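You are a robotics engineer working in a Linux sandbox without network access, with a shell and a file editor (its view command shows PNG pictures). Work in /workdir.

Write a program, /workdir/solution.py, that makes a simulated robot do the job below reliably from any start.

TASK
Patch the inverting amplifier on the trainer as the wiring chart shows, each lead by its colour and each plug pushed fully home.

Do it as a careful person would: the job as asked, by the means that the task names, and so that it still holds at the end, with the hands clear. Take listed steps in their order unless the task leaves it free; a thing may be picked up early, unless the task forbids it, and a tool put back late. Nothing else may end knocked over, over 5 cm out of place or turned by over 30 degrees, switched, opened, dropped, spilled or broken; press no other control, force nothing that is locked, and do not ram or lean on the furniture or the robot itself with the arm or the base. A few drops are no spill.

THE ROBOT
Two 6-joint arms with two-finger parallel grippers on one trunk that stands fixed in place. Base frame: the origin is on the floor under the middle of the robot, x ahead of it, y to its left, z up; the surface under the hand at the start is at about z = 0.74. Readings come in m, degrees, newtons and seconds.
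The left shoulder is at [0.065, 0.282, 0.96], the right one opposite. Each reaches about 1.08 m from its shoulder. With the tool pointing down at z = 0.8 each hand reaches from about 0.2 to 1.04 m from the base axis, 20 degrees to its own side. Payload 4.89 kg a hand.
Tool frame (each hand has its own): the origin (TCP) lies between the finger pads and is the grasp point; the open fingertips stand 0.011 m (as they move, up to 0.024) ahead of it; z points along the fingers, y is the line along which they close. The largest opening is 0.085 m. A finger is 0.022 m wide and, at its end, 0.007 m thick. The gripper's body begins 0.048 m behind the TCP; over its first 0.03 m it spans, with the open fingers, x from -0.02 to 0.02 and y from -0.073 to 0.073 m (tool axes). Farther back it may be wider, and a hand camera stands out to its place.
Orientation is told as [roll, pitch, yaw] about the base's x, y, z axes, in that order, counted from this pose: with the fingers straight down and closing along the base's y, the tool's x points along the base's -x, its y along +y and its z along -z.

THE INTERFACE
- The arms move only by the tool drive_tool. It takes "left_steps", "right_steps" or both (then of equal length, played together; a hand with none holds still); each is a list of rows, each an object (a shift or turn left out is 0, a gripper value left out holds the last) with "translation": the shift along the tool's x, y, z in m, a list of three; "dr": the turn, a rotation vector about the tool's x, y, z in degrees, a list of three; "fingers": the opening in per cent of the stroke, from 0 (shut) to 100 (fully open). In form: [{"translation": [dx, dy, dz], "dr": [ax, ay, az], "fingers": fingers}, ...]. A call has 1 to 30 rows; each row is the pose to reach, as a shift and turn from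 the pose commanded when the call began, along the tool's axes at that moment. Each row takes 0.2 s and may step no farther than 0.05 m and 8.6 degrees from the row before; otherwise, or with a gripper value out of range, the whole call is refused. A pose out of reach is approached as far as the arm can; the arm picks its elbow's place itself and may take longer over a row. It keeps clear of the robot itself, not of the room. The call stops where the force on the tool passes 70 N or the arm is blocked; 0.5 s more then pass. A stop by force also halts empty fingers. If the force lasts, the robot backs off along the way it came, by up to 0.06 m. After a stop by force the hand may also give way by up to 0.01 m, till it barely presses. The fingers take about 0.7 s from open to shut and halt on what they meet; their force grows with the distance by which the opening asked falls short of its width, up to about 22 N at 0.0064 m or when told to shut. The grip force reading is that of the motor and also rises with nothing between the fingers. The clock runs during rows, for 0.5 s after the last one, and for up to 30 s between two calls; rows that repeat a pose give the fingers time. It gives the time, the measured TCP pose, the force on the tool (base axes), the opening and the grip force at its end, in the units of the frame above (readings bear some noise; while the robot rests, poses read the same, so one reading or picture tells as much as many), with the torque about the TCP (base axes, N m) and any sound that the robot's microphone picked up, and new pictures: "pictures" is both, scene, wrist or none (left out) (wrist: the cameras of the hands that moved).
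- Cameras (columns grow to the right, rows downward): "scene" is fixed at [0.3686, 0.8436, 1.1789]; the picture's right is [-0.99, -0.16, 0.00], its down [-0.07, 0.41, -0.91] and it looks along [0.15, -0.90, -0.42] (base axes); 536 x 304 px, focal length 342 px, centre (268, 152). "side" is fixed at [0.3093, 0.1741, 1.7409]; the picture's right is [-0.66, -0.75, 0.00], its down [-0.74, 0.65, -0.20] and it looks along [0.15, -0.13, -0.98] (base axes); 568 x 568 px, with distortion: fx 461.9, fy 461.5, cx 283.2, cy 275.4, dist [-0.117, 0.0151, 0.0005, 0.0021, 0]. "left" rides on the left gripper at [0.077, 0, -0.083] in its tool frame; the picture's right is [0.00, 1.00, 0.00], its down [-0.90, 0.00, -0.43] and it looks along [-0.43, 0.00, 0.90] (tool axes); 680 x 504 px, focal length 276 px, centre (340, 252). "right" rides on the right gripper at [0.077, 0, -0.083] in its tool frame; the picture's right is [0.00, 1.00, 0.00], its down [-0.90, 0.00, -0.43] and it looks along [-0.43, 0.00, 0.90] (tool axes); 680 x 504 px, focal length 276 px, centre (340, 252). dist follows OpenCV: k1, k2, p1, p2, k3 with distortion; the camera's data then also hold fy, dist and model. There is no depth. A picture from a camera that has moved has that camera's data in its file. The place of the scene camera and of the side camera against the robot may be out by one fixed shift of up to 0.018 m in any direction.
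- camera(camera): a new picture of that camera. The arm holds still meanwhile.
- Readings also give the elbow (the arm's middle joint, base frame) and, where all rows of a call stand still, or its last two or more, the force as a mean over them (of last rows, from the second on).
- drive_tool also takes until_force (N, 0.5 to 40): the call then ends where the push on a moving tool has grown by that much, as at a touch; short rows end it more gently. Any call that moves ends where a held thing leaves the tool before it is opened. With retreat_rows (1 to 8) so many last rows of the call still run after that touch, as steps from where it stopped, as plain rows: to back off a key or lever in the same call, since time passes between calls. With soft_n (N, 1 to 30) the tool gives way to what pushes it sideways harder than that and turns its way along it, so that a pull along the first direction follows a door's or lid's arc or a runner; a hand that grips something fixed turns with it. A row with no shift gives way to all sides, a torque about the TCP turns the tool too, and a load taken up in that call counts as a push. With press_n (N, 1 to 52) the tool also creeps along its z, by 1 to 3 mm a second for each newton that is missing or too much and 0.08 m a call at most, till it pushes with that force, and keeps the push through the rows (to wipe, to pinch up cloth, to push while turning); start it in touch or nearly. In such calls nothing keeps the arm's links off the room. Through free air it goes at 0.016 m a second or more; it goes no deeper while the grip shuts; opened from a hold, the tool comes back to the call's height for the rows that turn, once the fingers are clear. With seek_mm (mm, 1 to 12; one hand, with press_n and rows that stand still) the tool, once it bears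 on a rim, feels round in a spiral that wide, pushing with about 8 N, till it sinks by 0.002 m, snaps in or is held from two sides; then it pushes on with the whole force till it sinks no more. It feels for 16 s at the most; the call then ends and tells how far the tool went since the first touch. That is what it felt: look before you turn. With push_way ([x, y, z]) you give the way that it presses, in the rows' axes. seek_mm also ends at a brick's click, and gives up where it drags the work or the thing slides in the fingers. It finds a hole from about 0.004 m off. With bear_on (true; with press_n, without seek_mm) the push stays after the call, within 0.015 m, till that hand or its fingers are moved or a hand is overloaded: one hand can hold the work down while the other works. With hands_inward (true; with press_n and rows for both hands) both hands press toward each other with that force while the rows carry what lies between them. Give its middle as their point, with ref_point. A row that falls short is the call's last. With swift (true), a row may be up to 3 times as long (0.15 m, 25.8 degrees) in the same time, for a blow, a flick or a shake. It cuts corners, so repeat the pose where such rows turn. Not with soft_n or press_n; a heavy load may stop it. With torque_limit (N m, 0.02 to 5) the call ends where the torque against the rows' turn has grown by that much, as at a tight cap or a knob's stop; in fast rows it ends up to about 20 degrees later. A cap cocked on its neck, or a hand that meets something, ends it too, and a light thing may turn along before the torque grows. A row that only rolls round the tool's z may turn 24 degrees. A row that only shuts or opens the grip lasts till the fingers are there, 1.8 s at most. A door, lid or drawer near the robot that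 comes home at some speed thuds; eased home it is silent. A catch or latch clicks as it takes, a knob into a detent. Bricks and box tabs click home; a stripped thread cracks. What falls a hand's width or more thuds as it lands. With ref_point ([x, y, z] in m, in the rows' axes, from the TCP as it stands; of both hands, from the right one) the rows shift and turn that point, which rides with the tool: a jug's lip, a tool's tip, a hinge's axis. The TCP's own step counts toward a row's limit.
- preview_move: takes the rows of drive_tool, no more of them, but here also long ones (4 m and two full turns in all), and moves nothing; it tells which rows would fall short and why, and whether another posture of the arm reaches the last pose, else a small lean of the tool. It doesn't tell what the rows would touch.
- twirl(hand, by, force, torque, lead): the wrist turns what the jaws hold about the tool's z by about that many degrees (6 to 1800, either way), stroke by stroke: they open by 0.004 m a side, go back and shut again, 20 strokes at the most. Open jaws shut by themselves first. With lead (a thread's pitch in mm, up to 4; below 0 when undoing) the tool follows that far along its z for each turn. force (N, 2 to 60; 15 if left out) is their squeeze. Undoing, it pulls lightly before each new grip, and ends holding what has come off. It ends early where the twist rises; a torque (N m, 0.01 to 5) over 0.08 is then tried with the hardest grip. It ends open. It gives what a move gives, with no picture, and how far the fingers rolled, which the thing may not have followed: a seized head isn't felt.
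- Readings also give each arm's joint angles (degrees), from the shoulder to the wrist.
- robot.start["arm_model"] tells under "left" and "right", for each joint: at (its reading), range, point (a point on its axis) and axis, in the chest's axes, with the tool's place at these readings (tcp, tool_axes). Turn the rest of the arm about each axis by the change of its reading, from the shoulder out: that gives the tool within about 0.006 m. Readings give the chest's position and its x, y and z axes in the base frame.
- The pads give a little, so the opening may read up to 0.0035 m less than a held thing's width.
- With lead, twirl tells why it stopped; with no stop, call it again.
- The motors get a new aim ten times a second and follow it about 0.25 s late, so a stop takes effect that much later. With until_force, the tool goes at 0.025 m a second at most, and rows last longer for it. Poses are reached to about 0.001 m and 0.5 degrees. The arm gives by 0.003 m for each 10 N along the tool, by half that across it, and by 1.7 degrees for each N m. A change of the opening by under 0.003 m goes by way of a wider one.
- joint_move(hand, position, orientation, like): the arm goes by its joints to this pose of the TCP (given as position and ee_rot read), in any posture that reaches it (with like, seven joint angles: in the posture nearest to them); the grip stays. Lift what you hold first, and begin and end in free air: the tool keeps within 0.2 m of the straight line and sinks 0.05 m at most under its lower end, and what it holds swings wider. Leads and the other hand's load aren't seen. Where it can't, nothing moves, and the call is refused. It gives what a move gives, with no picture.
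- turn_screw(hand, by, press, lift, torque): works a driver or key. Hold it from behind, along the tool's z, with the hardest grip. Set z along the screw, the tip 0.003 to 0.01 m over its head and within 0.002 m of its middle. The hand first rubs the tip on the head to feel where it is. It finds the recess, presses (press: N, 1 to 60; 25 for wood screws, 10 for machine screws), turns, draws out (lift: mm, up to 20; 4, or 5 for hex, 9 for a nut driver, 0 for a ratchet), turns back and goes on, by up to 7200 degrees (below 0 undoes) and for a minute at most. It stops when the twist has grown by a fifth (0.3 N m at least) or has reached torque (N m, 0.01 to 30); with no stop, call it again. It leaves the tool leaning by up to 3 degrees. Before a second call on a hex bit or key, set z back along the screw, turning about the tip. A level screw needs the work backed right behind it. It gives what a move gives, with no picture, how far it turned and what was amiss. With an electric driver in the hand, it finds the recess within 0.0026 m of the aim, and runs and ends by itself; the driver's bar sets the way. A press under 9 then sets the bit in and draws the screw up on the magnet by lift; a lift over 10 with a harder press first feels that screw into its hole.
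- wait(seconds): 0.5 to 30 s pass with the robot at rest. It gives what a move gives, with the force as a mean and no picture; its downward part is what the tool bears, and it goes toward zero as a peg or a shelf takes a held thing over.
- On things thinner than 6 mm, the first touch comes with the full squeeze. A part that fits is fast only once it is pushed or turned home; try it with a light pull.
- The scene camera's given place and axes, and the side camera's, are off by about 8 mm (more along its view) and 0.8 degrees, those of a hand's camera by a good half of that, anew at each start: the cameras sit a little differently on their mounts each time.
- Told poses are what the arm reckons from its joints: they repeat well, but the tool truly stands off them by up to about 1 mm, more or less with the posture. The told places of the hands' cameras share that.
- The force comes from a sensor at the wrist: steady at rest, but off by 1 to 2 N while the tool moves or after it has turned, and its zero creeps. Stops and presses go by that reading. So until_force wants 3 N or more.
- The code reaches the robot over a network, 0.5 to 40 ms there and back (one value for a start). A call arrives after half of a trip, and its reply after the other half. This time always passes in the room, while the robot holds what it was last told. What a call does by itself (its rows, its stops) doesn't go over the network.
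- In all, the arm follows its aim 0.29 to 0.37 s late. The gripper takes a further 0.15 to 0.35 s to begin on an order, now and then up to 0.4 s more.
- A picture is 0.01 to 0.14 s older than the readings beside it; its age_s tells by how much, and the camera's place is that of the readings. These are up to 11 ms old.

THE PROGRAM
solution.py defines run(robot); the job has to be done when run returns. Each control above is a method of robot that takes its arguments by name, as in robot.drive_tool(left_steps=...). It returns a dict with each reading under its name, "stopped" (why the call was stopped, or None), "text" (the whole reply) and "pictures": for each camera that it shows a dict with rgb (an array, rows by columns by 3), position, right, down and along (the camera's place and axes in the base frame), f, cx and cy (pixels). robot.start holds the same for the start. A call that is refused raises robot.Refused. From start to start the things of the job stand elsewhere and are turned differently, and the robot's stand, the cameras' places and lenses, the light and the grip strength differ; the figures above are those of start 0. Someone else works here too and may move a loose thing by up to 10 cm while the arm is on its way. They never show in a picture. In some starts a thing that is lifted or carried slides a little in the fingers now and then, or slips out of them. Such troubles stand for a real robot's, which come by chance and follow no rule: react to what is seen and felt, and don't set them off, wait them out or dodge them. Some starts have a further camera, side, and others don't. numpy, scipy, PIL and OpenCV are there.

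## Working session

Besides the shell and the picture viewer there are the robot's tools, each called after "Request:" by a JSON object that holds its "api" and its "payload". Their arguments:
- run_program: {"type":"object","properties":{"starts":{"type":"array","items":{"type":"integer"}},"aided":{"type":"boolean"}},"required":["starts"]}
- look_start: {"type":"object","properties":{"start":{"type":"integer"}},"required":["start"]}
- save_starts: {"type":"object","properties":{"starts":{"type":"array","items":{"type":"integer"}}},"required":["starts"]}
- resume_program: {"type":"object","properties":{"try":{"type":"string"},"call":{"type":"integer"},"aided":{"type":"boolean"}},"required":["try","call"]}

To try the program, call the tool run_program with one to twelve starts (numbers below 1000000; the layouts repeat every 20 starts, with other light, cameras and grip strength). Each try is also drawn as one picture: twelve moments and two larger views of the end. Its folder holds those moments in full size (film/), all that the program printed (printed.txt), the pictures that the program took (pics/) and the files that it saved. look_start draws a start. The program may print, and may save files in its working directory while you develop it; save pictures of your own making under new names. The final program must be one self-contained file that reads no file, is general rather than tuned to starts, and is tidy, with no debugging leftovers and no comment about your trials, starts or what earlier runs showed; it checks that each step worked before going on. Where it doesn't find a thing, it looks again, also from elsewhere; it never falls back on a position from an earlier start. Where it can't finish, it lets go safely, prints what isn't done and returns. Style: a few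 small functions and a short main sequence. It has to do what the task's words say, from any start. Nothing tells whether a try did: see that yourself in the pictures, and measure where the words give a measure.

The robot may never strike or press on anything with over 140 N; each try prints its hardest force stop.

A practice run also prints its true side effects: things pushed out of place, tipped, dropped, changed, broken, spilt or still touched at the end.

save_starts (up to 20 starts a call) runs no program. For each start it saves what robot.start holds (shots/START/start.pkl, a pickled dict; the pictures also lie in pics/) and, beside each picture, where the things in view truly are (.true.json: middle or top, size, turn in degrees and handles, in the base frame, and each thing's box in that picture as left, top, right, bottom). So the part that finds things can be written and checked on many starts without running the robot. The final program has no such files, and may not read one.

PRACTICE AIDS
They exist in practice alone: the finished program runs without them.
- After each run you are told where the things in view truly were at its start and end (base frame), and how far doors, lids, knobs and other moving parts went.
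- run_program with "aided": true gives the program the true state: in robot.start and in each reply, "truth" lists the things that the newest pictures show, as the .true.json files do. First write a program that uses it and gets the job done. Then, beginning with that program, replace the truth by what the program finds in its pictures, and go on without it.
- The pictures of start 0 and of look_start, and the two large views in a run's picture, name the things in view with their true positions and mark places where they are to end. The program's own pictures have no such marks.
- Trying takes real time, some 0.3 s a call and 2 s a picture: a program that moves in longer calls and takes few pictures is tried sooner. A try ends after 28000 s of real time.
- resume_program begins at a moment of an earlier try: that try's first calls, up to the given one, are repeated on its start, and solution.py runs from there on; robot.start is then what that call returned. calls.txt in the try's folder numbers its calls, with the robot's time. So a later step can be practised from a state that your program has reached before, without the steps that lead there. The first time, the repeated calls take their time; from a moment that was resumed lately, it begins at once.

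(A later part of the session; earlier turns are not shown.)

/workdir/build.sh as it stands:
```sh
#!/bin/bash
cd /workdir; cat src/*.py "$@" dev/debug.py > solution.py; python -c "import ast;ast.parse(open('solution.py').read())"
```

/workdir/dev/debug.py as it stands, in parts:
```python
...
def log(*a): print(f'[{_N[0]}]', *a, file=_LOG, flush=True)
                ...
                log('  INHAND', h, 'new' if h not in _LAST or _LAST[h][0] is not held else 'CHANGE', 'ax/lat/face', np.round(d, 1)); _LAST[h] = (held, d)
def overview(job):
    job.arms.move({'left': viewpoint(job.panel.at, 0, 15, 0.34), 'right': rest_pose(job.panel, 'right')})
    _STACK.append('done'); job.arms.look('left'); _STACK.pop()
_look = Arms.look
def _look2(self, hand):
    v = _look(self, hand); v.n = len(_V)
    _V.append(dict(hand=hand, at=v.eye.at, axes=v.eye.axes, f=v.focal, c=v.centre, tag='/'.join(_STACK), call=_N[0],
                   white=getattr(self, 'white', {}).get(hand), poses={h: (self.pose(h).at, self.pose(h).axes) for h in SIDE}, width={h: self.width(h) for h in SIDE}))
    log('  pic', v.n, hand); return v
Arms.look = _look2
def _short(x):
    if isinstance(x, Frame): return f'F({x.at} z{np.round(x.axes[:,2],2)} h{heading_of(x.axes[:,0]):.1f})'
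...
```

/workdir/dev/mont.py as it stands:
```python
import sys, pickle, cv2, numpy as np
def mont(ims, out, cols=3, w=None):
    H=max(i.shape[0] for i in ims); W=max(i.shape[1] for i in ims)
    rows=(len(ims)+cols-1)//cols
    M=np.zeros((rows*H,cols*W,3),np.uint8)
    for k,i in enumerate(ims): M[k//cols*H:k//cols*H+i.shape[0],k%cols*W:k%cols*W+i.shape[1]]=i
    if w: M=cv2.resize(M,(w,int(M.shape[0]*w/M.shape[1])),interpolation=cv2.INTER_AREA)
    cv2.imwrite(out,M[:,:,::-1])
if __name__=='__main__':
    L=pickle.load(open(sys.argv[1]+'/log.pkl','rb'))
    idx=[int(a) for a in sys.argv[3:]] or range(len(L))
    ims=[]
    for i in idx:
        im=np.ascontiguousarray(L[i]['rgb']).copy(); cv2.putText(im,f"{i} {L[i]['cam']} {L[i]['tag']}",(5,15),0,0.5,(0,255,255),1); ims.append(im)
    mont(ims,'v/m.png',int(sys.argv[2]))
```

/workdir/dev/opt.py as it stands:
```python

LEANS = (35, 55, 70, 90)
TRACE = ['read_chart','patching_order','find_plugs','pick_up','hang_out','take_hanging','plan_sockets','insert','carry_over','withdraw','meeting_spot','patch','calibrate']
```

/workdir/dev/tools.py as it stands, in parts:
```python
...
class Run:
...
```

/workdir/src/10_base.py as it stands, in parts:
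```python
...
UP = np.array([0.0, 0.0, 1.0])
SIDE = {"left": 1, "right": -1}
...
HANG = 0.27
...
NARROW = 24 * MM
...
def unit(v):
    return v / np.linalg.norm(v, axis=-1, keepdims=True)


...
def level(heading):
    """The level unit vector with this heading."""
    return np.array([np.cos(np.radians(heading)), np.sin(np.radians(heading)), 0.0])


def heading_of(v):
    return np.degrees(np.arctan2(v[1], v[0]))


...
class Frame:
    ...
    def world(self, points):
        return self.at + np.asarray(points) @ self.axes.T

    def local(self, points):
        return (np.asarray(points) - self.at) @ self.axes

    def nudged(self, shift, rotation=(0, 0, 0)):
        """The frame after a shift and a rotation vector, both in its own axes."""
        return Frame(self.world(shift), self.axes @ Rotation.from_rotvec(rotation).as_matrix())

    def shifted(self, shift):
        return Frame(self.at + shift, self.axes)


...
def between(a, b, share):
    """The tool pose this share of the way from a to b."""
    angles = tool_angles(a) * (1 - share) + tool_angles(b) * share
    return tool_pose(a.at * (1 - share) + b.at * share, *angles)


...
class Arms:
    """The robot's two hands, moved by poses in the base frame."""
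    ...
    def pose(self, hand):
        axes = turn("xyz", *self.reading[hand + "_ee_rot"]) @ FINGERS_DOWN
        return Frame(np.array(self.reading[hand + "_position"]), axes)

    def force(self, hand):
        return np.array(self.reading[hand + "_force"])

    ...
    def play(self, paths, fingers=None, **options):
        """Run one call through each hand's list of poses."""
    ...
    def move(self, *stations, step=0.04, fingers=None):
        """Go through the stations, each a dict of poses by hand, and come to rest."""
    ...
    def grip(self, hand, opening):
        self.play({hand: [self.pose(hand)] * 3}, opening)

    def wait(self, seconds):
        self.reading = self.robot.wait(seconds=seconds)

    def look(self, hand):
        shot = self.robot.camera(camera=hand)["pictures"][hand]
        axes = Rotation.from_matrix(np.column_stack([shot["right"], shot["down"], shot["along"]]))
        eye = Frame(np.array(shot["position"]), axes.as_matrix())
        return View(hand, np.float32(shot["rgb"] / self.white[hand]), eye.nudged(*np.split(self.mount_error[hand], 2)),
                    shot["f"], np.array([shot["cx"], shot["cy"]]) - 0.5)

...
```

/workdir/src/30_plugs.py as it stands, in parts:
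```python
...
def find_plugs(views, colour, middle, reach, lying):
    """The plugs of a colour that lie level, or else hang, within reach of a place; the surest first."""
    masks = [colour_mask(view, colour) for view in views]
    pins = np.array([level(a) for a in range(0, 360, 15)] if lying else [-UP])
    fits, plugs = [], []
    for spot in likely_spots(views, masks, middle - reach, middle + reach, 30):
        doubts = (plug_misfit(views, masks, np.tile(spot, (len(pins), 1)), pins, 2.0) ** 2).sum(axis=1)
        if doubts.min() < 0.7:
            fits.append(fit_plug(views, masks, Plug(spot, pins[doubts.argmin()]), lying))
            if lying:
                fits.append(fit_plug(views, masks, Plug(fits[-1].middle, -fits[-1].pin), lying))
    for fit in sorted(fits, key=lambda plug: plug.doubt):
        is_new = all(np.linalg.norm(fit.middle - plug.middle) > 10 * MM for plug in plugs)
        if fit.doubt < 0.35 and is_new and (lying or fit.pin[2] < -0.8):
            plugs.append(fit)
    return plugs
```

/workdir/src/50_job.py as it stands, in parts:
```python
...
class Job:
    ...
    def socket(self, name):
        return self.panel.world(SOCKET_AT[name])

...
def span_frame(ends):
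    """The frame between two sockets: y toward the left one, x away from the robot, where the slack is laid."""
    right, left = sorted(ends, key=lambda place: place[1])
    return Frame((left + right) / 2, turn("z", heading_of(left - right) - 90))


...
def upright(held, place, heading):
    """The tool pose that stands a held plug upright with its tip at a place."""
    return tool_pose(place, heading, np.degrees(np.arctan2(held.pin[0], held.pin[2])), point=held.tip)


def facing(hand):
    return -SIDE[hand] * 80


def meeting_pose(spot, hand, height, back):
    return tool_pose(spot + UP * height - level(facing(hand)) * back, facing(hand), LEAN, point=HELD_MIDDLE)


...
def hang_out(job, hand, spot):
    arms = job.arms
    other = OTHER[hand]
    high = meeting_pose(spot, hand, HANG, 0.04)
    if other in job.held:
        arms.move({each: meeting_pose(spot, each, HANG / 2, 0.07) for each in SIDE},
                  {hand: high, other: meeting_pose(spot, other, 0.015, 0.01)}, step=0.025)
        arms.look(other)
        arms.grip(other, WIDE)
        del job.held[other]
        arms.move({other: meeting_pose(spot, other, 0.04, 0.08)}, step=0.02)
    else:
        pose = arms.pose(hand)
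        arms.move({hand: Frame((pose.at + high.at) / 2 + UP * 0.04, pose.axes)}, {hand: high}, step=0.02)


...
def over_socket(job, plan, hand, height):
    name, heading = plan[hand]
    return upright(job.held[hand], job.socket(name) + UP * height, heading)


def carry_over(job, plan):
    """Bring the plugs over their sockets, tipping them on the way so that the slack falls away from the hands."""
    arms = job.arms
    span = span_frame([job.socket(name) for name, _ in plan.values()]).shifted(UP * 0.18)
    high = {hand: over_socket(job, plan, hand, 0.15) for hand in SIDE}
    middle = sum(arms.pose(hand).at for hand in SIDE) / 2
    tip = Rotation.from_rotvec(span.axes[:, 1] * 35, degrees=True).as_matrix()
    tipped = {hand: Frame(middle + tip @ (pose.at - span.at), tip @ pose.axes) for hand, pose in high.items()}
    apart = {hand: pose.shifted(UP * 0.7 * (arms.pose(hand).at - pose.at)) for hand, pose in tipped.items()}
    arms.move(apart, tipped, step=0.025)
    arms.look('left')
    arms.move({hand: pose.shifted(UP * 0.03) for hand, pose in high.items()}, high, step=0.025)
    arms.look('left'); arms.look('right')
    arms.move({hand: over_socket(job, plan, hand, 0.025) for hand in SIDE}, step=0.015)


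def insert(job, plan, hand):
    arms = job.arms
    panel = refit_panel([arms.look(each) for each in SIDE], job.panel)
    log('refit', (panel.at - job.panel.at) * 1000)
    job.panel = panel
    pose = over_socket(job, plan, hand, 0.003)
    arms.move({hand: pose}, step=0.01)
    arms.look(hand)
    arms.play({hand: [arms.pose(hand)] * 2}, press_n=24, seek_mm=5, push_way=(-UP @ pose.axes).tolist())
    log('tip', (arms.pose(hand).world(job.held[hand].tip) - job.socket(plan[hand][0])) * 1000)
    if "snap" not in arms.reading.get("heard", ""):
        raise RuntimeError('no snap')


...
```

View /workdir/v/m.png

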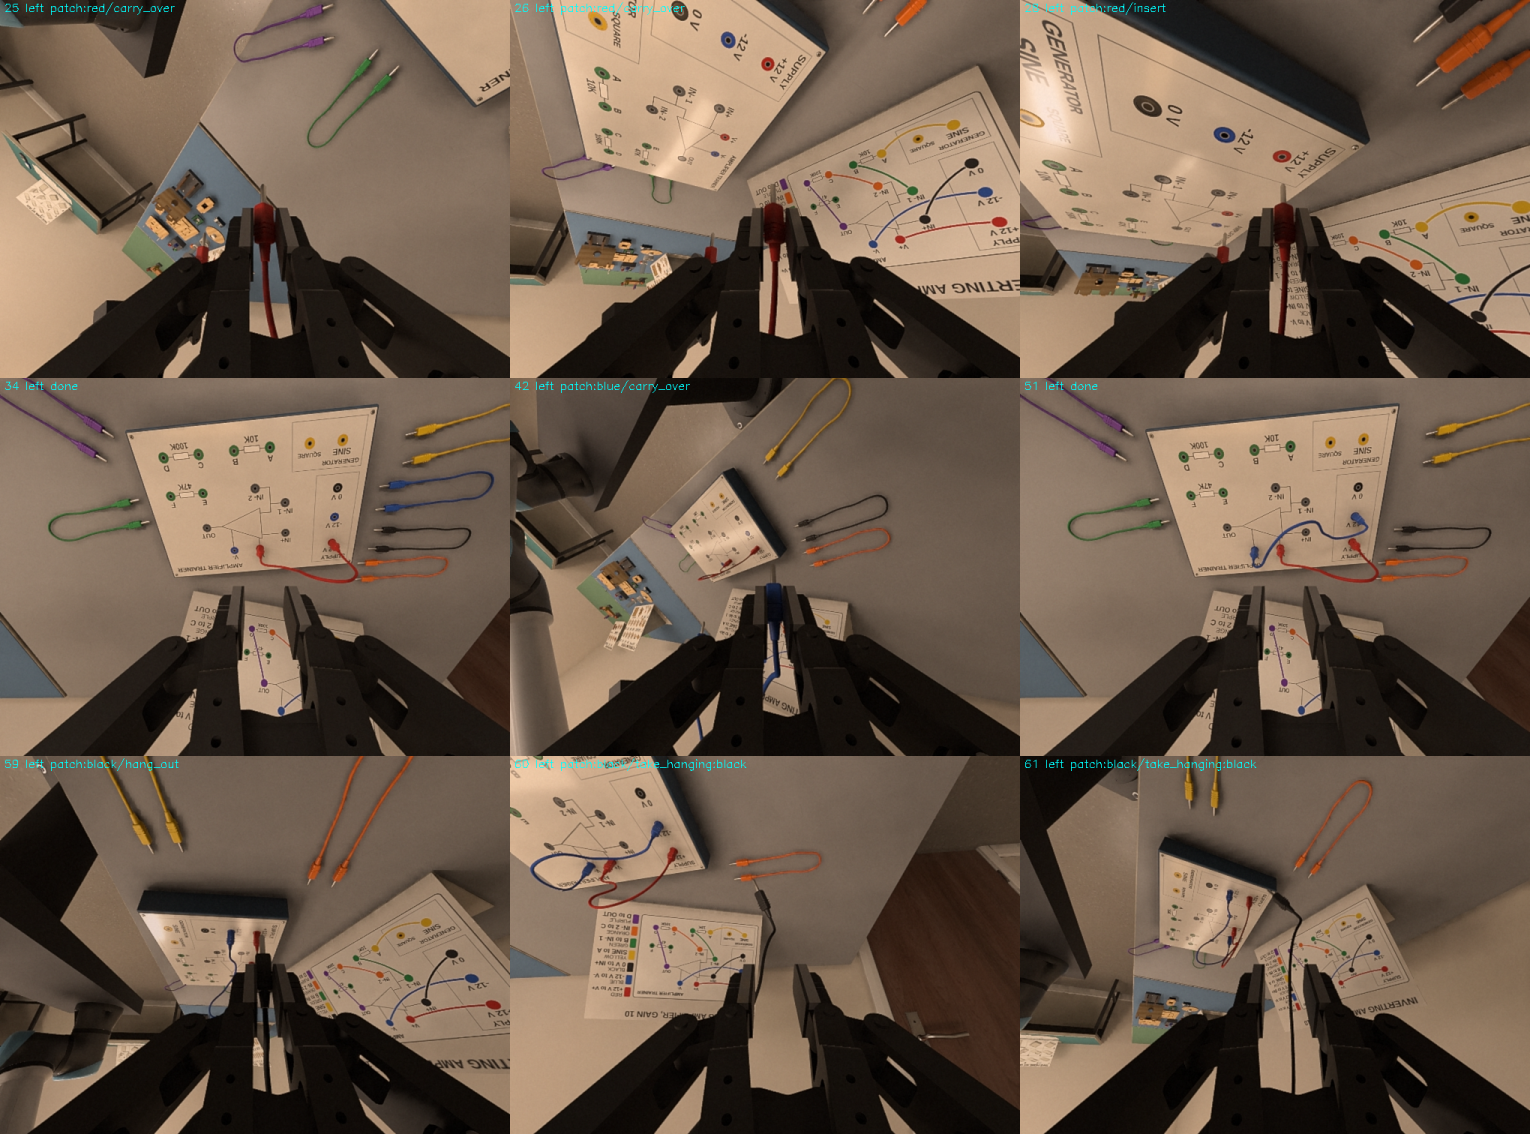

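```bash
cd /workdir; python - <<'E'
p='src/50_job.py'; s=open(p).read()
a=s.index("def carry_over"); b=s.index("def insert(")
s=s[:a]+'''def carry_over(job, plan, width=0.28, offset=-20, down=True):
    """Stretch the lead out level, close it to a loop that lies away from the hands, and lower it to the sockets."""
    arms = job.arms
    span = span_frame([job.socket(name) for name, _ in plan.values()])
    slack = heading_of(span.axes[:, 0])
    tips = {hand: arms.pose(hand).world(job.held[hand].tip) for hand in SIDE}
    first = (tips["left"] + tips["right"]) / 2, unit(tips["left"] - tips["right"])
    last = span.at + UP * 0.22, span.axes[:, 1]
    stations = []
    for share in (0.25, 0.5, 0.75, 1.0):
        middle, line = np.multiply(first, 1 - share) + np.multiply(last, share)
        length = HANG + share * (width - HANG)
        stations.append({hand: upright(job.held[hand], middle + side * unit(line) * length / 2,
                                       facing(hand) * (1 - share) + (slack - side * (90 - offset)) * share)
                         for hand, side in SIDE.items()})
    arms.move(*stations, step=0.025)
    shape(job, span, 'stretched')
    arms.move({hand: over_socket(job, plan, hand, 0.15) for hand in SIDE}, step=0.015)
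    shape(job, span, 'closed')
    if down:
        arms.move({hand: over_socket(job, plan, hand, 0.025) for hand in SIDE}, step=0.015)
        shape(job, span, 'down')


'''+s[b:]
s=s.replace("meeting_pose(spot, other, 0.015, 0.01)","meeting_pose(spot, other, -0.008, 0.0)")
s=s.replace("""            carry_over(job, plan)
""","""            if colour == 'red':
                start = {h: job.arms.pose(h) for h in SIDE}
                for w, o in ((0.25, 0), (0.28, 0), (0.28, -35), (0.295, -20)):
                    carry_over(job, plan, w, o, False)
                    job.arms.move({h: between(job.arms.pose(h), start[h], 0.5).shifted([0, SIDE[h] * 0.04, 0]) for h in SIDE}, start, step=0.025)
            carry_over(job, plan)
""")
open(p,'w').write(s)
p='src/30_plugs.py'; s=open(p).read()
s=s.replace("""    pins = np.array([level(a) for a in range(0, 360, 15)] if lying else [-UP])
""","""    pins = np.array([level(a) for a in range(0, 360, 15)])
    if not lying:
        pins = unit(np.vstack([pins[::2] * 0.8, pins[::4] * 0.35, [0, 0, 0]]) - UP)
""").replace("fit.pin[2] < -0.8","fit.pin[2] < -0.6")
open(p,'w').write(s)
p='dev/debug.py'; s=open(p).read()
s=s.replace("def overview(job):","""def shape(job, span, tag):
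    T = job.arms.reading.get('truth')
    if not T: return
    colour = _STACK[0].split(':')[1]
    mid = sum(job.arms.pose(h).world(job.held[h].middle) for h in SIDE) / 2
    for t in T:
        if t['name'] == colour + ' patch lead':
            log('SHAPE', tag, np.round((np.array(t['centre']) - mid) @ span.axes * 1000), 'top', round((t['top_z'] - mid[2]) * 1000))
def overview(job):""")
s=s.replace("_STACK.append('done'); job.arms.look('left'); _STACK.pop()","""_STACK.append('done'); job.arms.look('left'); _STACK.pop()
    if _NOTES and _NOTES[-1][0] == 'truth':
        out = []
        for t in _NOTES[-1][2]:
            c = t['name'].split()[0]
            if t['name'].endswith('lead') and c in job.patched:
                span = span_frame([job.socket(n) for n in job.wiring[c]])
                out.append(f"{c} {np.round(span.local(t['centre']) * 1000)} top {round((t['top_z'] - span.at[2]) * 1000)}")
        log('LOOPS', ' | '.join(out))""")
open(p,'w').write(s)
E
./build.sh dev/opt.py
cat > lg.sh <<'E'
#!/bin/bash
# lg.sh RUN PATTERN [width]
grep -E "$2" /workdir/runs/$1/log.txt | cut -c1-${3:-170} | sed 's/  */ /g; s/\[ /[/g; s/ cpu[0-9.]*//'
E
chmod +x lg.sh
```

```text
(no output)
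```

Request:
{"api": "run_program", "payload": {"starts": [20], "aided": true}}

```text
start 20: the program ran to its end; ended at 727 s after 358 calls; force stops 0; side effects: none; picture: runs/011_start20/film.png
truly, at the start (base frame, m): red patch lead middle [0.659, -0.286, 0.742]; red patch plug middle [0.651, -0.183, 0.745], turned 87.0 degrees; red patch plug middle [0.691, -0.188, 0.745], turned 85.0 degrees; blue patch lead middle [0.471, 0.384, 0.742]; blue patch plug middle [0.463, 0.282, 0.745], turned 107.0 degrees; blue patch plug middle [0.503, 0.286, 0.745], turned 92.0 degrees; black patch lead middle [0.564, 0.396, 0.742]; black patch plug middle [0.544, 0.295, 0.745], turned 79.0 degrees; black patch plug middle [0.584, 0.295, 0.745], turned 98.0 degrees; yellow patch lead middle [0.38, 0.401, 0.742]; yellow patch plug middle [0.385, 0.298, 0.745], turned 113.0 degrees; yellow patch plug middle [0.424, 0.308, 0.745], turned 98.0 degrees; green patch lead middle [0.536, -0.281, 0.742]; green patch plug middle [0.495, -0.187, 0.745], turned 93.0 degrees; green patch plug middle [0.534, -0.178, 0.745], turned 110.0 degrees; orange patch lead middle [0.63, 0.384, 0.742]
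truly, at the end (base frame, m): red patch lead middle [0.51, 0.112, 0.817]; red patch plug middle [0.551, 0.174, 0.8], turned -146.0 degrees; red patch plug middle [0.562, 0.05, 0.8], turned 66.0 degrees; blue patch lead middle [0.505, 0.075, 0.821]; blue patch plug middle [0.566, 0.005, 0.8], turned -51.0 degrees; blue patch plug middle [0.506, 0.17, 0.8], turned 139.0 degrees; black patch lead middle [0.534, 0.161, 0.829]; black patch plug middle [0.461, 0.166, 0.8], turned 75.0 degrees; black patch plug middle [0.533, 0.092, 0.8], turned -56.0 degrees; yellow patch lead middle [0.353, 0.101, 0.848]; yellow patch plug middle [0.408, 0.061, 0.8], turned -44.0 degrees; yellow patch plug middle [0.399, 0.161, 0.8], turned 105.0 degrees; green patch lead middle [0.495, 0.015, 0.849]; green patch plug middle [0.414, 0.011, 0.802], turned -2.0 degrees; green patch plug middle [0.483, 0.088, 0.8], turned -82.0 degrees; orange patch lead middle [0.476, -0.042, 0.85]
```

```bash
cd /workdir; ./lg.sh 011_start20 "SHAPE|LOOPS|> patch|tip|INHAND|! |< plan|real"
```

```text
[38] > patching_order [{red: [+12 V, V+], blue: [-12 V, V-], black: [0 V, IN+], yellow: [SINE, A], green: [B, IN- 1], orange: [C, IN- 2], purple: [D, OUT]}]
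[38] > patch [., red]
[48] INHAND right new ax/lat/face [0.5 0.2 0.1]
[60] INHAND left new ax/lat/face [-0.5 0.4 -0.5]
[60] < plan_sockets {left: [+12 V, -54.85], right: [V+, 65.15]}
[61] SHAPE stretched [-18. 2. 48.] top 65
[62] SHAPE closed [-28. 6. 74.] top 118
[64] SHAPE stretched [-7. -1. 40.] top 49
[65] SHAPE closed [-41. 2. 55.] top 75
[67] SHAPE stretched [-11. -0. 39.] top 46
[68] SHAPE closed [-43. 1. 46.] top 62
[70] SHAPE stretched [-2. -1. 35.] top 37
[71] SHAPE closed [-44. -1. 37.] top 51
[73] SHAPE stretched [-13. -1. 36.] top 44
[74] INHAND left CHANGE ax/lat/face [0.8 0.5 0.8]
[74] SHAPE closed [-42. -1. 24.] top 45
[75] SHAPE down [-42. -1. 21.] top 44
[80] INHAND left CHANGE ax/lat/face [-0.9 -0.2 -2.8]
[80] tip [-0.9145 0.7986 -16.9528]
[85] tip [0.9794 1.5019 -14.993 ]
[90] LOOPS red [-46. 4. 38.] top 58
[90] > patch [., blue]
[100] INHAND left new ax/lat/face [0.6 -0. -0.1]
[112] INHAND right new ax/lat/face [1.3 0.2 -1.3]
[112] < plan_sockets {left: [-12 V, -40.03], right: [V-, 79.97]}
[113] SHAPE stretched [-9. -1. 41.] top 50
[114] SHAPE closed [-24. -5. 65.] top 100
[115] SHAPE down [-20. -4. 66.] top 105
[120] tip [1.6402 -1.6216 -15.6511]
[125] INHAND right CHANGE ax/lat/face [-1.2 -0. 0.3]
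[125] tip [0.3916 2.3862 -17.162 ]
[130] LOOPS red [-45. 4. 33.] top 56 | blue [-22. -3. 82.] top 121
[130] > patch [., black]
[140] INHAND left new ax/lat/face [2.1 -0.4 -0.1]
[152] INHAND right new ax/lat/face [1.6 0.2 0.1]
[155] INHAND left CHANGE ax/lat/face [-16.9 15.7 -14.6]
[166] INHAND left new ax/lat/face [-1.5 -0.2 2.3]
[166] < plan_sockets {left: [0 V, -15.82], right: [IN+, 124.2]}
[167] SHAPE stretched [-4. 2. 32.] top 44
[168] SHAPE closed [33. -3. -2.] top 41
[169] SHAPE down [37. -2. 1.] top 42
[174] tip [4.5278 -2.0724 -17.3415]
[179] tip [-0.3831 0.6469 -14.7516]
[184] LOOPS red [-46. 3. 27.] top 55 | blue [-37. -3. 48.] top 64 | black [49. -4. 39.] top 58
[184] > patch [., purple]
[220] < plan_sockets {left: [OUT, -134.4], right: [D, -4.399]}
[228] tip [-2.6523 -1.8399 -16.977 ]
[233] tip [3.7538 -0.5049 -16.1516]
[238] LOOPS red [-48. 3. 27.] top 55 | blue [-40. -2. 43.] top 60 | black [48. -2. 39.] top 58
[238] > patch [., orange]
[260] < plan_sockets {left: [IN- 2, -69.73], right: [C, -9.729]}
[261] SHAPE stretched [-8. 1. 39.] top 46
[262] SHAPE closed [45. -17. 65.] top 100
[263] SHAPE down [46. -16. 65.] top 100
[268] tip [0.0295 -1.1393 -14.7875]
[273] tip [4.3593 -0.6539 -16.6554]
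[278] LOOPS red [-47. 3. 27.] top 55 | blue [-33. -2. 32.] top 59 | black [49. -4. 39.] top 58 | orange [45. -16. 79.] top 114
[278] > patch [., green]
[288] INHAND right new ax/lat/face [0.4 0.5 0.3]
[300] INHAND left new ax/lat/face [-0.2 -0.1 0.9]
[300] < plan_sockets {left: [IN- 1, -82.39], right: [B, -2.388]}
[301] SHAPE stretched [2. -1. 38.] top 48
[302] SHAPE closed [57. 4. 33.] top 51
[303] SHAPE down [57. 3. 38.] top 53
[308] tip [-0.2968 -2.2783 -16.7249]
[313] INHAND right CHANGE ax/lat/face [-1.6 0.1 -0.1]
[313] tip [2.3284 -0.2486 -15.5037]
[318] LOOPS red [-47. 5. 27.] top 55 | blue [-34. -1. 31.] top 59 | black [49. -2. 39.] top 58 | green [57. 6. 62.] top 74 | orange [51. -20. 65.] top 82
[318] > patch [., yellow]
[328] INHAND left new ax/lat/face [0.1 0.1 0.2]
[340] INHAND right new ax/lat/face [1.1 0.2 -0.7]
[340] < plan_sockets {left: [SINE, -74.9], right: [A, 85.1]}
[341] SHAPE stretched [-6. 1. 39.] top 47
[342] SHAPE closed [-46. -6. 54.] top 74
[343] SHAPE down [-48. -5. 53.] top 72
[348] tip [0.5299 -2.1785 -15.6898]
[353] tip [0.3238 -0.413 -15.193 ]
[358] LOOPS red [-46. 4. 27.] top 55 | blue [-33. -2. 31.] top 59 | black [49. -3. 39.] top 58 | yellow [-51. -6. 58.] top 71 | green [58. 6. 59.] top 72 | orange
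[358] real 822 23
```

View /workdir/runs/011_start20/film.png

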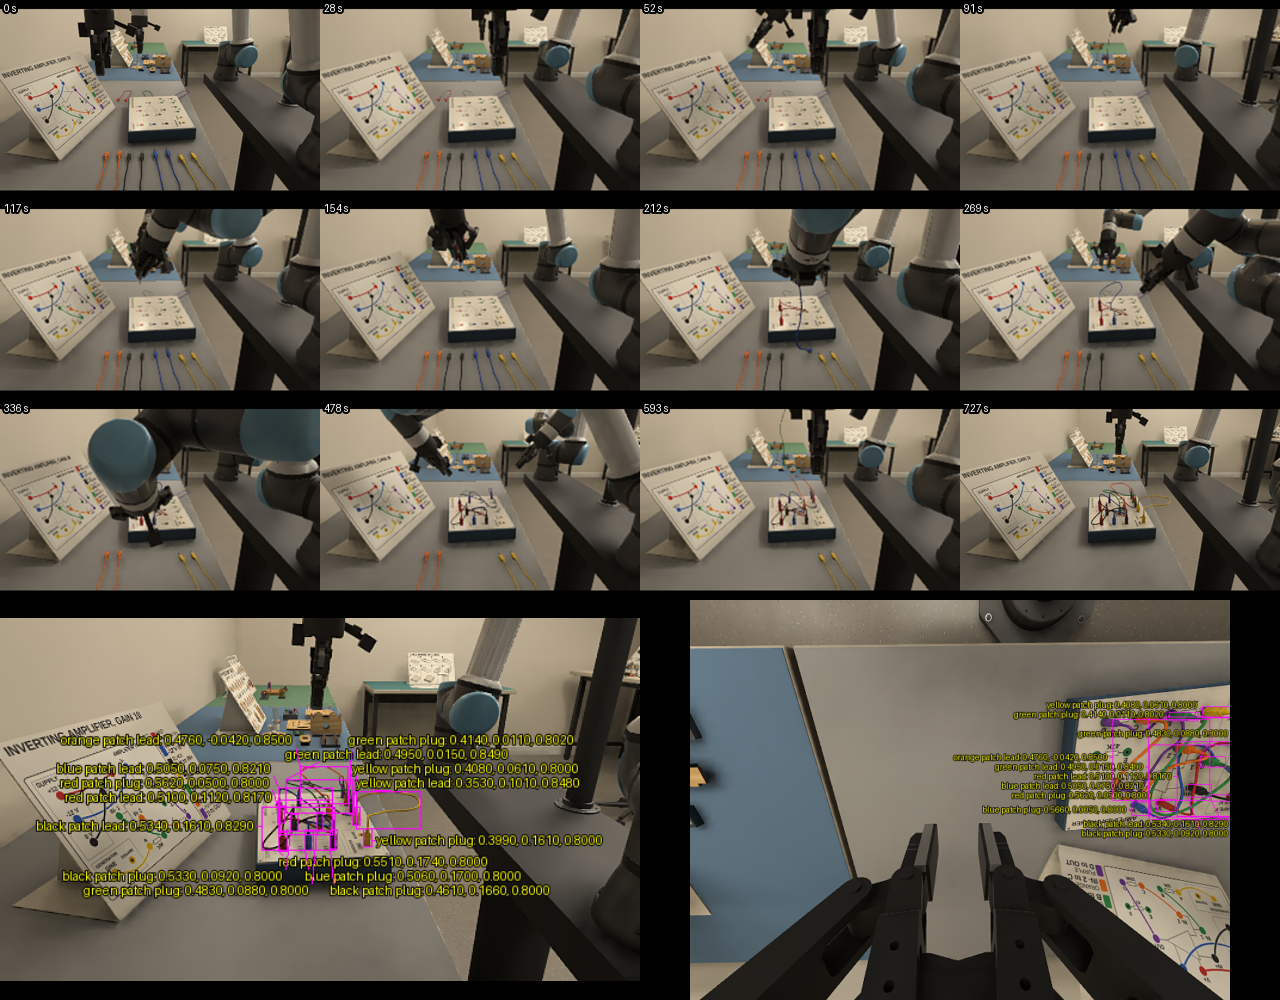

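```bash
cd /workdir; ./lg.sh 011_start20 "press_n" 500 | sed -E "s/\{'press_n.*seek_mm': 5\} stopped in row 2 \([a-z]* hand\): //; s/it sank and bears again, or is held from two sides/SANK/; s/'the [a-z]* tool went since the first touch'/went/"; grep -B1 "INHAND.*new" runs/011_start20/log.txt | grep -o "w0.[0-9]*" | tr '\n' ' '; grep -A1 "refit" runs/011_start20/log.txt | grep -o "w0.[0-9]*" | tr '\n' ' '
```

```text
[80] drive t173 l [0.5409, 0.1896, 0.8197] F[-3.5, 0.0, 1.9] w0.0099 SANK {went: [-0.001, 0.0025, -0.0077], 'heard': 'snap'}
[85] drive t179 r [0.5538, 0.0324, 0.8211] F[-23.7, 4.2, -2.0] w0.0108 SANK {went: [-0.0005, -0.0006, -0.0072], 'heard': 'snap'}
[120] drive t253 l [0.4898, 0.1835, 0.8201] F[1.9, -3.9, -2.7] w0.0108 SANK {went: [-0.0009, 0.0004, -0.0076], 'heard': 'snap'}
[125] drive t259 r [0.5631, -0.0112, 0.8187] F[-1.3, 0.9, 1.3] w0.0147 SANK {went: [0.0, -0.0008, -0.0179], 'heard': 'snap'}
[174] drive t357 l [0.448, 0.1694, 0.8198] F[-0.2, -1.2, -2.4] w0.0099 SANK {went: [0.0016, -0.0005, -0.0162], 'heard': 'snap'}
[179] drive t363 r [0.5424, 0.0789, 0.8221] F[-4.8, 1.5, 2.8] w0.0108 SANK {went: [0.0006, -0.0007, -0.0108], 'heard': 'snap'}
[228] drive t460 l [0.5367, -0.0274, 0.8195] F[-0.6, 0.7, -0.6] w0.0147 SANK {went: [0.0001, 0.0003, -0.0082], 'heard': 'snap'}
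[233] drive t468 r [0.4083, -0.0874, 0.8191] F[-17.8, 3.5, -1.6] w0.0108 SANK {went: [0.0008, -0.0001, -0.0162], 'heard': 'snap'}
[268] drive t546 l [0.4558, 0.0591, 0.821] F[1.5, -2.1, -4.1] w0.0108 SANK {went: [-0.0005, 0.0007, -0.0074], 'heard': 'snap'}
[273] drive t553 r [0.4004, -0.0355, 0.818] F[1.0, 0.7, 0.1] w0.0147 SANK {went: [-0.0027, 0.0007, -0.0215], 'heard': 'snap'}
[308] drive t626 l [0.4814, 0.1036, 0.8194] F[-0.5, -0.3, 0.9] w0.0113 SANK {went: [0.0, 0.0009, -0.0149], 'heard': 'snap'}
[313] drive t632 r [0.3948, 0.012, 0.8201] F[-11.0, 2.7, -4.7] w0.0108 SANK {went: [-0.0005, 0.0003, -0.0117], 'heard': 'snap'}
[348] drive t707 l [0.3942, 0.1797, 0.8202] F[3.5, -4.5, -5.6] w0.0108 SANK {went: [-0.0004, 0.0007, -0.0075], 'heard': 'snap'}
[353] drive t712 r [0.4066, 0.0448, 0.8208] F[-11.8, 2.5, 2.9] w0.0147 SANK {went: [-0.0002, -0.0007, -0.015], 'heard': 'snap'}
w0.0108 w0.0147 w0.0108 w0.0147 w0.0113 w0.0113 w0.0099 w0.0108 w0.0113 w0.0108 w0.0147 w0.0147 w0.0108 w0.0108 w0.0147 w0.0099 w0.0108 w0.0147 w0.0108 w0.0113 w0.0147 w0.0113 w0.0108 w0.0113 w0.0147 
```

```bash
cd /workdir; cat > /tmp/a.py <<'E'
import sys; sys.path.insert(0,'dev')
from tools import *
r=Run('011_start20')
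last=None
for n in r.notes:
    if n[0]!='truth': continue
    i=n[1]; tag=r.V[i]['tag']
    if 'take_hanging' in tag:
        c=tag.split(':')[-1]
        P=[t for t in n[2] if t['name']==c+' patch plug']
        if P:
            t=min(P,key=lambda t:t['centre'][2]); print(i,c,r.V[i]['hand'],t['centre'],t['yaw'],t['tilt'],r.V[i]['width'][r.V[i]['hand']])
    if i>110:
        P=sorted([(t['centre'],t['tilt']) for t in n[2] if t['name']=='green patch plug' and 0.79<t['centre'][2]<0.81])
        if P and P!=last: print(i,tag,P); last=P
print([i for i,v in enumerate(r.V) if v['tag']=='done'])
E
python /tmp/a.py
```

```text
21 red left [0.538, -0.262, 0.933] -126.0 3 0.0239
22 red left [0.538, -0.262, 0.933] -126.0 3 0.0239
23 red left [0.538, -0.262, 0.933] -126.0 3 0.0453
24 red left [0.538, -0.263, 0.933] -126.0 3 0.0147
35 blue right [0.535, 0.35, 0.93] -54.0 3 0.0239
36 blue right [0.535, 0.35, 0.93] -54.0 3 0.0239
37 blue right [0.535, 0.35, 0.93] -54.0 3 0.0449
38 blue right [0.534, 0.35, 0.93] -53.0 3 0.0147
49 black right [0.524, 0.345, 0.928] -92.0 2 0.0244
50 black right [0.522, 0.345, 0.928] -92.0 2 0.0244
51 black right [0.522, 0.345, 0.928] -92.0 2 0.0453
52 black right [0.522, 0.345, 0.927] -98.0 3 0.0113
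54 black left [0.537, 0.329, 0.935] 36.0 30 0.0239
55 black left [0.537, 0.329, 0.935] 36.0 30 0.0239
56 black left [0.537, 0.329, 0.935] 36.0 30 0.0449
57 black left [0.539, 0.331, 0.934] 10.0 20 0.0099
101 green left [0.525, -0.258, 0.934] -87.0 2 0.0239
102 green left [0.525, -0.258, 0.934] -87.0 2 0.0239
103 green left [0.525, -0.258, 0.934] -87.0 2 0.0449
104 green left [0.524, -0.258, 0.934] -79.0 3 0.0113
111 done [([0.414, 0.011, 0.802], 2), ([0.483, 0.088, 0.8], 0)]
115 yellow right [0.535, 0.35, 0.935] -51.0 3 0.0239
116 yellow right [0.535, 0.35, 0.935] -51.0 3 0.0239
117 yellow right [0.535, 0.35, 0.935] -51.0 3 0.0449
118 yellow right [0.534, 0.35, 0.935] -51.0 3 0.0147
[31, 45, 64, 83, 97, 111, 125]
```

```bash
cd /workdir; sed -n '312,315p' runs/011_start20/calls.txt | cut -c1-200; cat > dev/e7.py <<'E'

TRACE=[]
def run(robot):
    arms=Arms(robot)
    def rep(tag,h='right'):
        r=arms.reading
        P=sorted([(t['centre'],t['tilt']) for t in r['truth'] if t['name']=='green patch plug'])
        log('REP',tag,'z %.1f'%(r[h+'_position'][2]*1000),r[h+'_force'],r[h+'_wrist_torque'],r.get('heard',''),P)
    h='right'
    arms.look('right'); arms.wait(0.5); rep('start')
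    down=lambda h:(-UP@arms.pose(h).axes).tolist()
    arms.play({h:[arms.pose(h)]*8},press_n=20,push_way=down(h)); rep('press20')
    arms.play({h:[arms.pose(h)]*8},press_n=30,push_way=down(h)); rep('press30')
    def step(h,d):
        arms.reading=robot.drive_tool(**{h+'_steps':[{'translation':(UP*d@arms.pose(h).axes).tolist()}]*3}); rep('step %.1f'%(d*1000),h)
    for i in range(10): step(h,0.0015)
    for i in range(16): step(h,-0.001)
    arms.play({h:[arms.pose(h)]*8},press_n=20,push_way=down(h)); rep('press20')
    arms.grip(h,NARROW); arms.move({h:arms.pose(h).nudged([0,0,-0.1])}); arms.look(h); arms.wait(.5); rep('away')
    for s in (1,-1):
        p=arms.pose(h)
        arms.play({h:[p]*2},press_n=5,push_way=(np.array([s,0,0.3])@p.axes).tolist()); log('REP creep',s,arms.pose(h).at-p.at,arms.force(h))
    for i in range(12): step('left',0.002)
E
./build.sh dev/e7.py
```

```text
312 627.6 s camera
313 632.0 s drive_tool
314 633.9 s drive_tool
315 641.7 s drive_tool
```

Request:
{"api": "resume_program", "payload": {"try": "011_start20", "call": 313, "aided": true}}

```text
start 20: the program ran to its end; ended at 694 s after 49 calls; force stops 0; side effects: tr green lead b is still touched; picture: runs/012_start20/film.png
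truly, at the start (base frame, m): red patch lead middle [0.659, -0.286, 0.742]; red patch plug middle [0.651, -0.183, 0.745], turned 87.0 degrees; red patch plug middle [0.691, -0.188, 0.745], turned 85.0 degrees; blue patch lead middle [0.471, 0.384, 0.742]; blue patch plug middle [0.463, 0.282, 0.745], turned 107.0 degrees; blue patch plug middle [0.503, 0.286, 0.745], turned 92.0 degrees; black patch lead middle [0.564, 0.396, 0.742]; black patch plug middle [0.544, 0.295, 0.745], turned 79.0 degrees; black patch plug middle [0.584, 0.295, 0.745], turned 98.0 degrees; yellow patch lead middle [0.38, 0.401, 0.742]; yellow patch plug middle [0.385, 0.298, 0.745], turned 113.0 degrees; yellow patch plug middle [0.424, 0.308, 0.745], turned 98.0 degrees; green patch lead middle [0.536, -0.281, 0.742]; green patch plug middle [0.495, -0.187, 0.745], turned 93.0 degrees; green patch plug middle [0.534, -0.178, 0.745], turned 110.0 degrees; orange patch lead middle [0.63, 0.384, 0.742]
truly, at the end (base frame, m): red patch lead middle [0.51, 0.112, 0.817]; red patch plug middle [0.551, 0.175, 0.8], turned -146.0 degrees; red patch plug middle [0.562, 0.05, 0.8], turned 66.0 degrees; blue patch lead middle [0.506, 0.075, 0.821]; blue patch plug middle [0.566, 0.005, 0.8], turned -51.0 degrees; blue patch plug middle [0.506, 0.17, 0.8], turned 139.0 degrees; black patch lead middle [0.534, 0.161, 0.829]; black patch plug middle [0.461, 0.166, 0.8], turned 75.0 degrees; black patch plug middle [0.533, 0.092, 0.8], turned -57.0 degrees; yellow patch lead middle [0.38, 0.401, 0.742]; yellow patch plug middle [0.385, 0.298, 0.745], turned 113.0 degrees; yellow patch plug middle [0.424, 0.308, 0.745], turned 98.0 degrees; green patch lead middle [0.493, 0.015, 0.86]; green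 patch plug middle [0.413, 0.011, 0.8], turned -3.0 degrees; green patch plug middle [0.484, 0.089, 0.823], turned -82.0 degrees; orange patch lead middle [0.474, -0.042, 0.854]
```

```bash
cd /workdir; ./lg.sh $(ls runs | tail -1) "REP|Error"
```

```text
[2] REP start z 820.8 [-12.1, 2.5, -5.0] [-0.46, -1.74, -0.14] [([0.414, 0.011, 0.803], 1), ([0.483, 0.088, 0.8], 0)]
[3] REP press20 z 819.4 [-13.9, -1.0, 20.0] [-0.51, -1.91, -0.2] [([0.413, 0.011, 0.801], 1), ([0.483, 0.088, 0.8], 0)]
[4] REP press30 z 816.7 [-15.2, -1.8, 28.4] [-0.66, -2.25, -0.28] [([0.413, 0.011, 0.8], 1), ([0.483, 0.088, 0.8], 0)]
[5] REP step 1.5 z 816.7 [-14.4, -1.7, 26.5] [-0.61, -2.2, -0.23] [([0.413, 0.011, 0.8], 1), ([0.483, 0.088, 0.8], 0)]
[6] REP step 1.5 z 816.7 [-14.4, -1.2, 23.9] [-0.6, -2.22, -0.24] [([0.413, 0.011, 0.8], 1), ([0.483, 0.088, 0.8], 0)]
[7] REP step 1.5 z 816.8 [-14.0, -0.5, 19.6] [-0.55, -2.12, -0.2] [([0.413, 0.011, 0.8], 1), ([0.483, 0.088, 0.8], 0)]
[8] REP step 1.5 z 816.9 [-13.8, 0.3, 14.8] [-0.55, -2.06, -0.21] [([0.413, 0.011, 0.8], 1), ([0.483, 0.088, 0.8], 0)]
[9] REP step 1.5 z 817.0 [-13.6, 0.0, 12.2] [-0.48, -2.04, -0.16] [([0.413, 0.011, 0.8], 1), ([0.483, 0.088, 0.8], 0)]
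[10] REP step 1.5 z 817.0 [-13.1, 0.8, 9.7] [-0.53, -1.99, -0.2] [([0.414, 0.011, 0.8], 1), ([0.483, 0.088, 0.8], 0)]
[11] REP step 1.5 z 817.0 [-13.0, 1.1, 5.5] [-0.5, -1.96, -0.16] [([0.414, 0.011, 0.8], 2), ([0.483, 0.088, 0.8], 0)]
[12] REP step 1.5 z 817.1 [-12.7, 1.2, 3.4] [-0.43, -1.91, -0.13] [([0.414, 0.011, 0.8], 2), ([0.483, 0.088, 0.8], 0)]
[13] REP step 1.5 z 817.2 [-11.9, 2.3, -1.0] [-0.43, -1.83, -0.14] [([0.414, 0.011, 0.8], 2), ([0.483, 0.088, 0.8], 0)]
[14] REP step 1.5 z 817.2 [-8.7, 3.0, -3.8] [-0.45, -1.81, -0.15] [([0.414, 0.011, 0.8], 2), ([0.483, 0.088, 0.8], 0)]
[15] REP step -1.0 z 817.2 [-9.1, 2.7, -2.3] [-0.48, -1.92, -0.16] [([0.414, 0.011, 0.8], 2), ([0.483, 0.088, 0.8], 0)]
[16] REP step -1.0 z 817.2 [-11.9, 2.1, 0.7] [-0.49, -1.85, -0.17] [([0.414, 0.011, 0.8], 2), ([0.483, 0.088, 0.8], 0)]
[17] REP step -1.0 z 817.2 [-12.1, 1.4, 3.0] [-0.48, -1.85, -0.15] [([0.414, 0.011, 0.8], 2), ([0.483, 0.088, 0.8], 0)]
[18] REP step -1.0 z 817.1 [-12.5, 1.1, 5.0] [-0.51, -1.9, -0.17] [([0.414, 0.011, 0.8], 2), ([0.483, 0.088, 0.8], 0)]
[19] REP step -1.0 z 817.1 [-12.9, 0.9, 7.3] [-0.53, -1.92, -0.19] [([0.414, 0.011, 0.8], 1), ([0.483, 0.088, 0.8], 0)]
[20] REP step -1.0 z 817.0 [-13.1, 1.4, 7.4] [-0.58, -1.94, -0.22] [([0.414, 0.011, 0.8], 1), ([0.483, 0.088, 0.8], 0)]
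[21] REP step -1.0 z 817.0 [-13.5, 0.8, 9.7] [-0.55, -1.97, -0.21] [([0.414, 0.011, 0.8], 1), ([0.483, 0.088, 0.8], 0)]
[22] REP step -1.0 z 816.9 [-13.6, 0.4, 11.8] [-0.55, -1.99, -0.2] [([0.413, 0.011, 0.8], 1), ([0.483, 0.088, 0.8], 0)]
[23] REP step -1.0 z 816.9 [-14.0, 0.1, 14.2] [-0.55, -2.05, -0.19] [([0.413, 0.011, 0.8], 1), ([0.483, 0.088, 0.8], 0)]
[24] REP step -1.0 z 816.8 [-14.1, -0.3, 16.3] [-0.56, -2.09, -0.19] [([0.413, 0.011, 0.8], 1), ([0.483, 0.088, 0.8], 0)]
[25] REP step -1.0 z 816.7 [-14.2, -0.3, 18.9] [-0.58, -2.1, -0.21] [([0.413, 0.011, 0.8], 1), ([0.483, 0.088, 0.8], 0)]
[26] REP step -1.0 z 816.7 [-14.8, -0.8, 21.4] [-0.58, -2.17, -0.21] [([0.413, 0.011, 0.8], 1), ([0.483, 0.088, 0.8], 0)]
[27] REP step -1.0 z 816.6 [-14.7, -1.1, 23.7] [-0.6, -2.2, -0.23] [([0.413, 0.011, 0.8], 1), ([0.483, 0.088, 0.8], 0)]
[28] REP step -1.0 z 816.5 [-15.1, -1.7, 26.4] [-0.6, -2.24, -0.25] [([0.413, 0.011, 0.8], 0), ([0.483, 0.088, 0.8], 0)]
[29] REP step -1.0 z 816.5 [-14.8, -2.0, 28.4] [-0.59, -2.27, -0.24] [([0.413, 0.011, 0.8], 0), ([0.483, 0.088, 0.8], 0)]
[30] REP step -1.0 z 816.4 [-15.1, -2.5, 30.7] [-0.63, -2.29, -0.26] [([0.413, 0.011, 0.8], 0), ([0.483, 0.088, 0.8], 0)]
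[31] REP press20 z 816.7 [-17.1, -0.7, 19.5] [-0.54, -2.13, -0.2] [([0.413, 0.011, 0.8], 1), ([0.483, 0.088, 0.8], 0)]
[35] REP away z 885.5 [-12.2, 3.4, -4.9] [-0.52, -1.73, -0.19] [([0.413, 0.011, 0.8], 0), ([0.483, 0.088, 0.8], 0)]
[36] REP creep 1 [-0.0033 0.0001 -0.0011] [-11.8 2.8 -4.6]
[37] REP creep -1 [-0.0077 0. 0.0024] [-12. 2.8 -4.7]
[38] REP step 2.0 z 819.8 [-0.1, 0.8, -7.2] [0.12, 0.06, 0.01] [([0.413, 0.011, 0.8], 0), ([0.483, 0.088, 0.8], 0)]
[39] REP step 2.0 z 821.9 [-0.3, 1.4, -8.5] [0.18, 0.05, 0.02] [([0.413, 0.011, 0.8], 0), ([0.483, 0.088, 0.802], 1)]
[40] REP step 2.0 z 825.2 [-0.6, 2.0, -4.2] [0.04, 0.06, -0.03] [([0.413, 0.011, 0.8], 0), ([0.483, 0.088, 0.806], 0)]
[41] REP step 2.0 z 826.9 [-0.8, 1.0, -2.9] [0.02, -0.01, 0.01] [([0.413, 0.011, 0.8], 0), ([0.483, 0.088, 0.807], 0)]
[42] REP step 2.0 z 829.1 [-0.2, 0.7, -3.6] [0.0, 0.06, -0.01] [([0.413, 0.011, 0.8], 0), ([0.483, 0.088, 0.809], 0)]
[43] REP step 2.0 z 831.2 [0.0, 0.4, -1.1] [-0.01, 0.04, -0.03] pop [([0.413, 0.011, 0.8], 0), ([0.483, 0.088, 0.812], 0)]
[44] REP step 2.0 z 833.4 [0.3, 0.0, -0.8] [-0.01, 0.03, -0.04] [([0.413, 0.011, 0.8], 0), ([0.483, 0.088, 0.814], 0)]
[45] REP step 2.0 z 835.3 [0.1, -0.2, -0.7] [0.02, 0.0, 0.01] [([0.413, 0.011, 0.8], 0), ([0.483, 0.088, 0.816], 0)]
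[46] REP step 2.0 z 837.2 [0.2, 0.0, -0.7] [0.0, 0.03, -0.02] [([0.413, 0.011, 0.8], 0), ([0.483, 0.089, 0.818], 0)]
[47] REP step 2.0 z 839.1 [0.4, 0.2, -1.2] [-0.06, 0.03, -0.04] [([0.413, 0.011, 0.8], 0), ([0.484, 0.089, 0.82], 0)]
[48] REP step 2.0 z 841.1 [0.2, 0.3, -1.2] [-0.1, 0.02, -0.02] [([0.413, 0.011, 0.8], 0), ([0.484, 0.089, 0.821], 0)]
[49] REP step 2.0 z 843.2 [0.0, 0.0, -0.8] [-0.03, 0.0, 0.01] [([0.413, 0.011, 0.8], 0), ([0.484, 0.089, 0.823], 0)]
```

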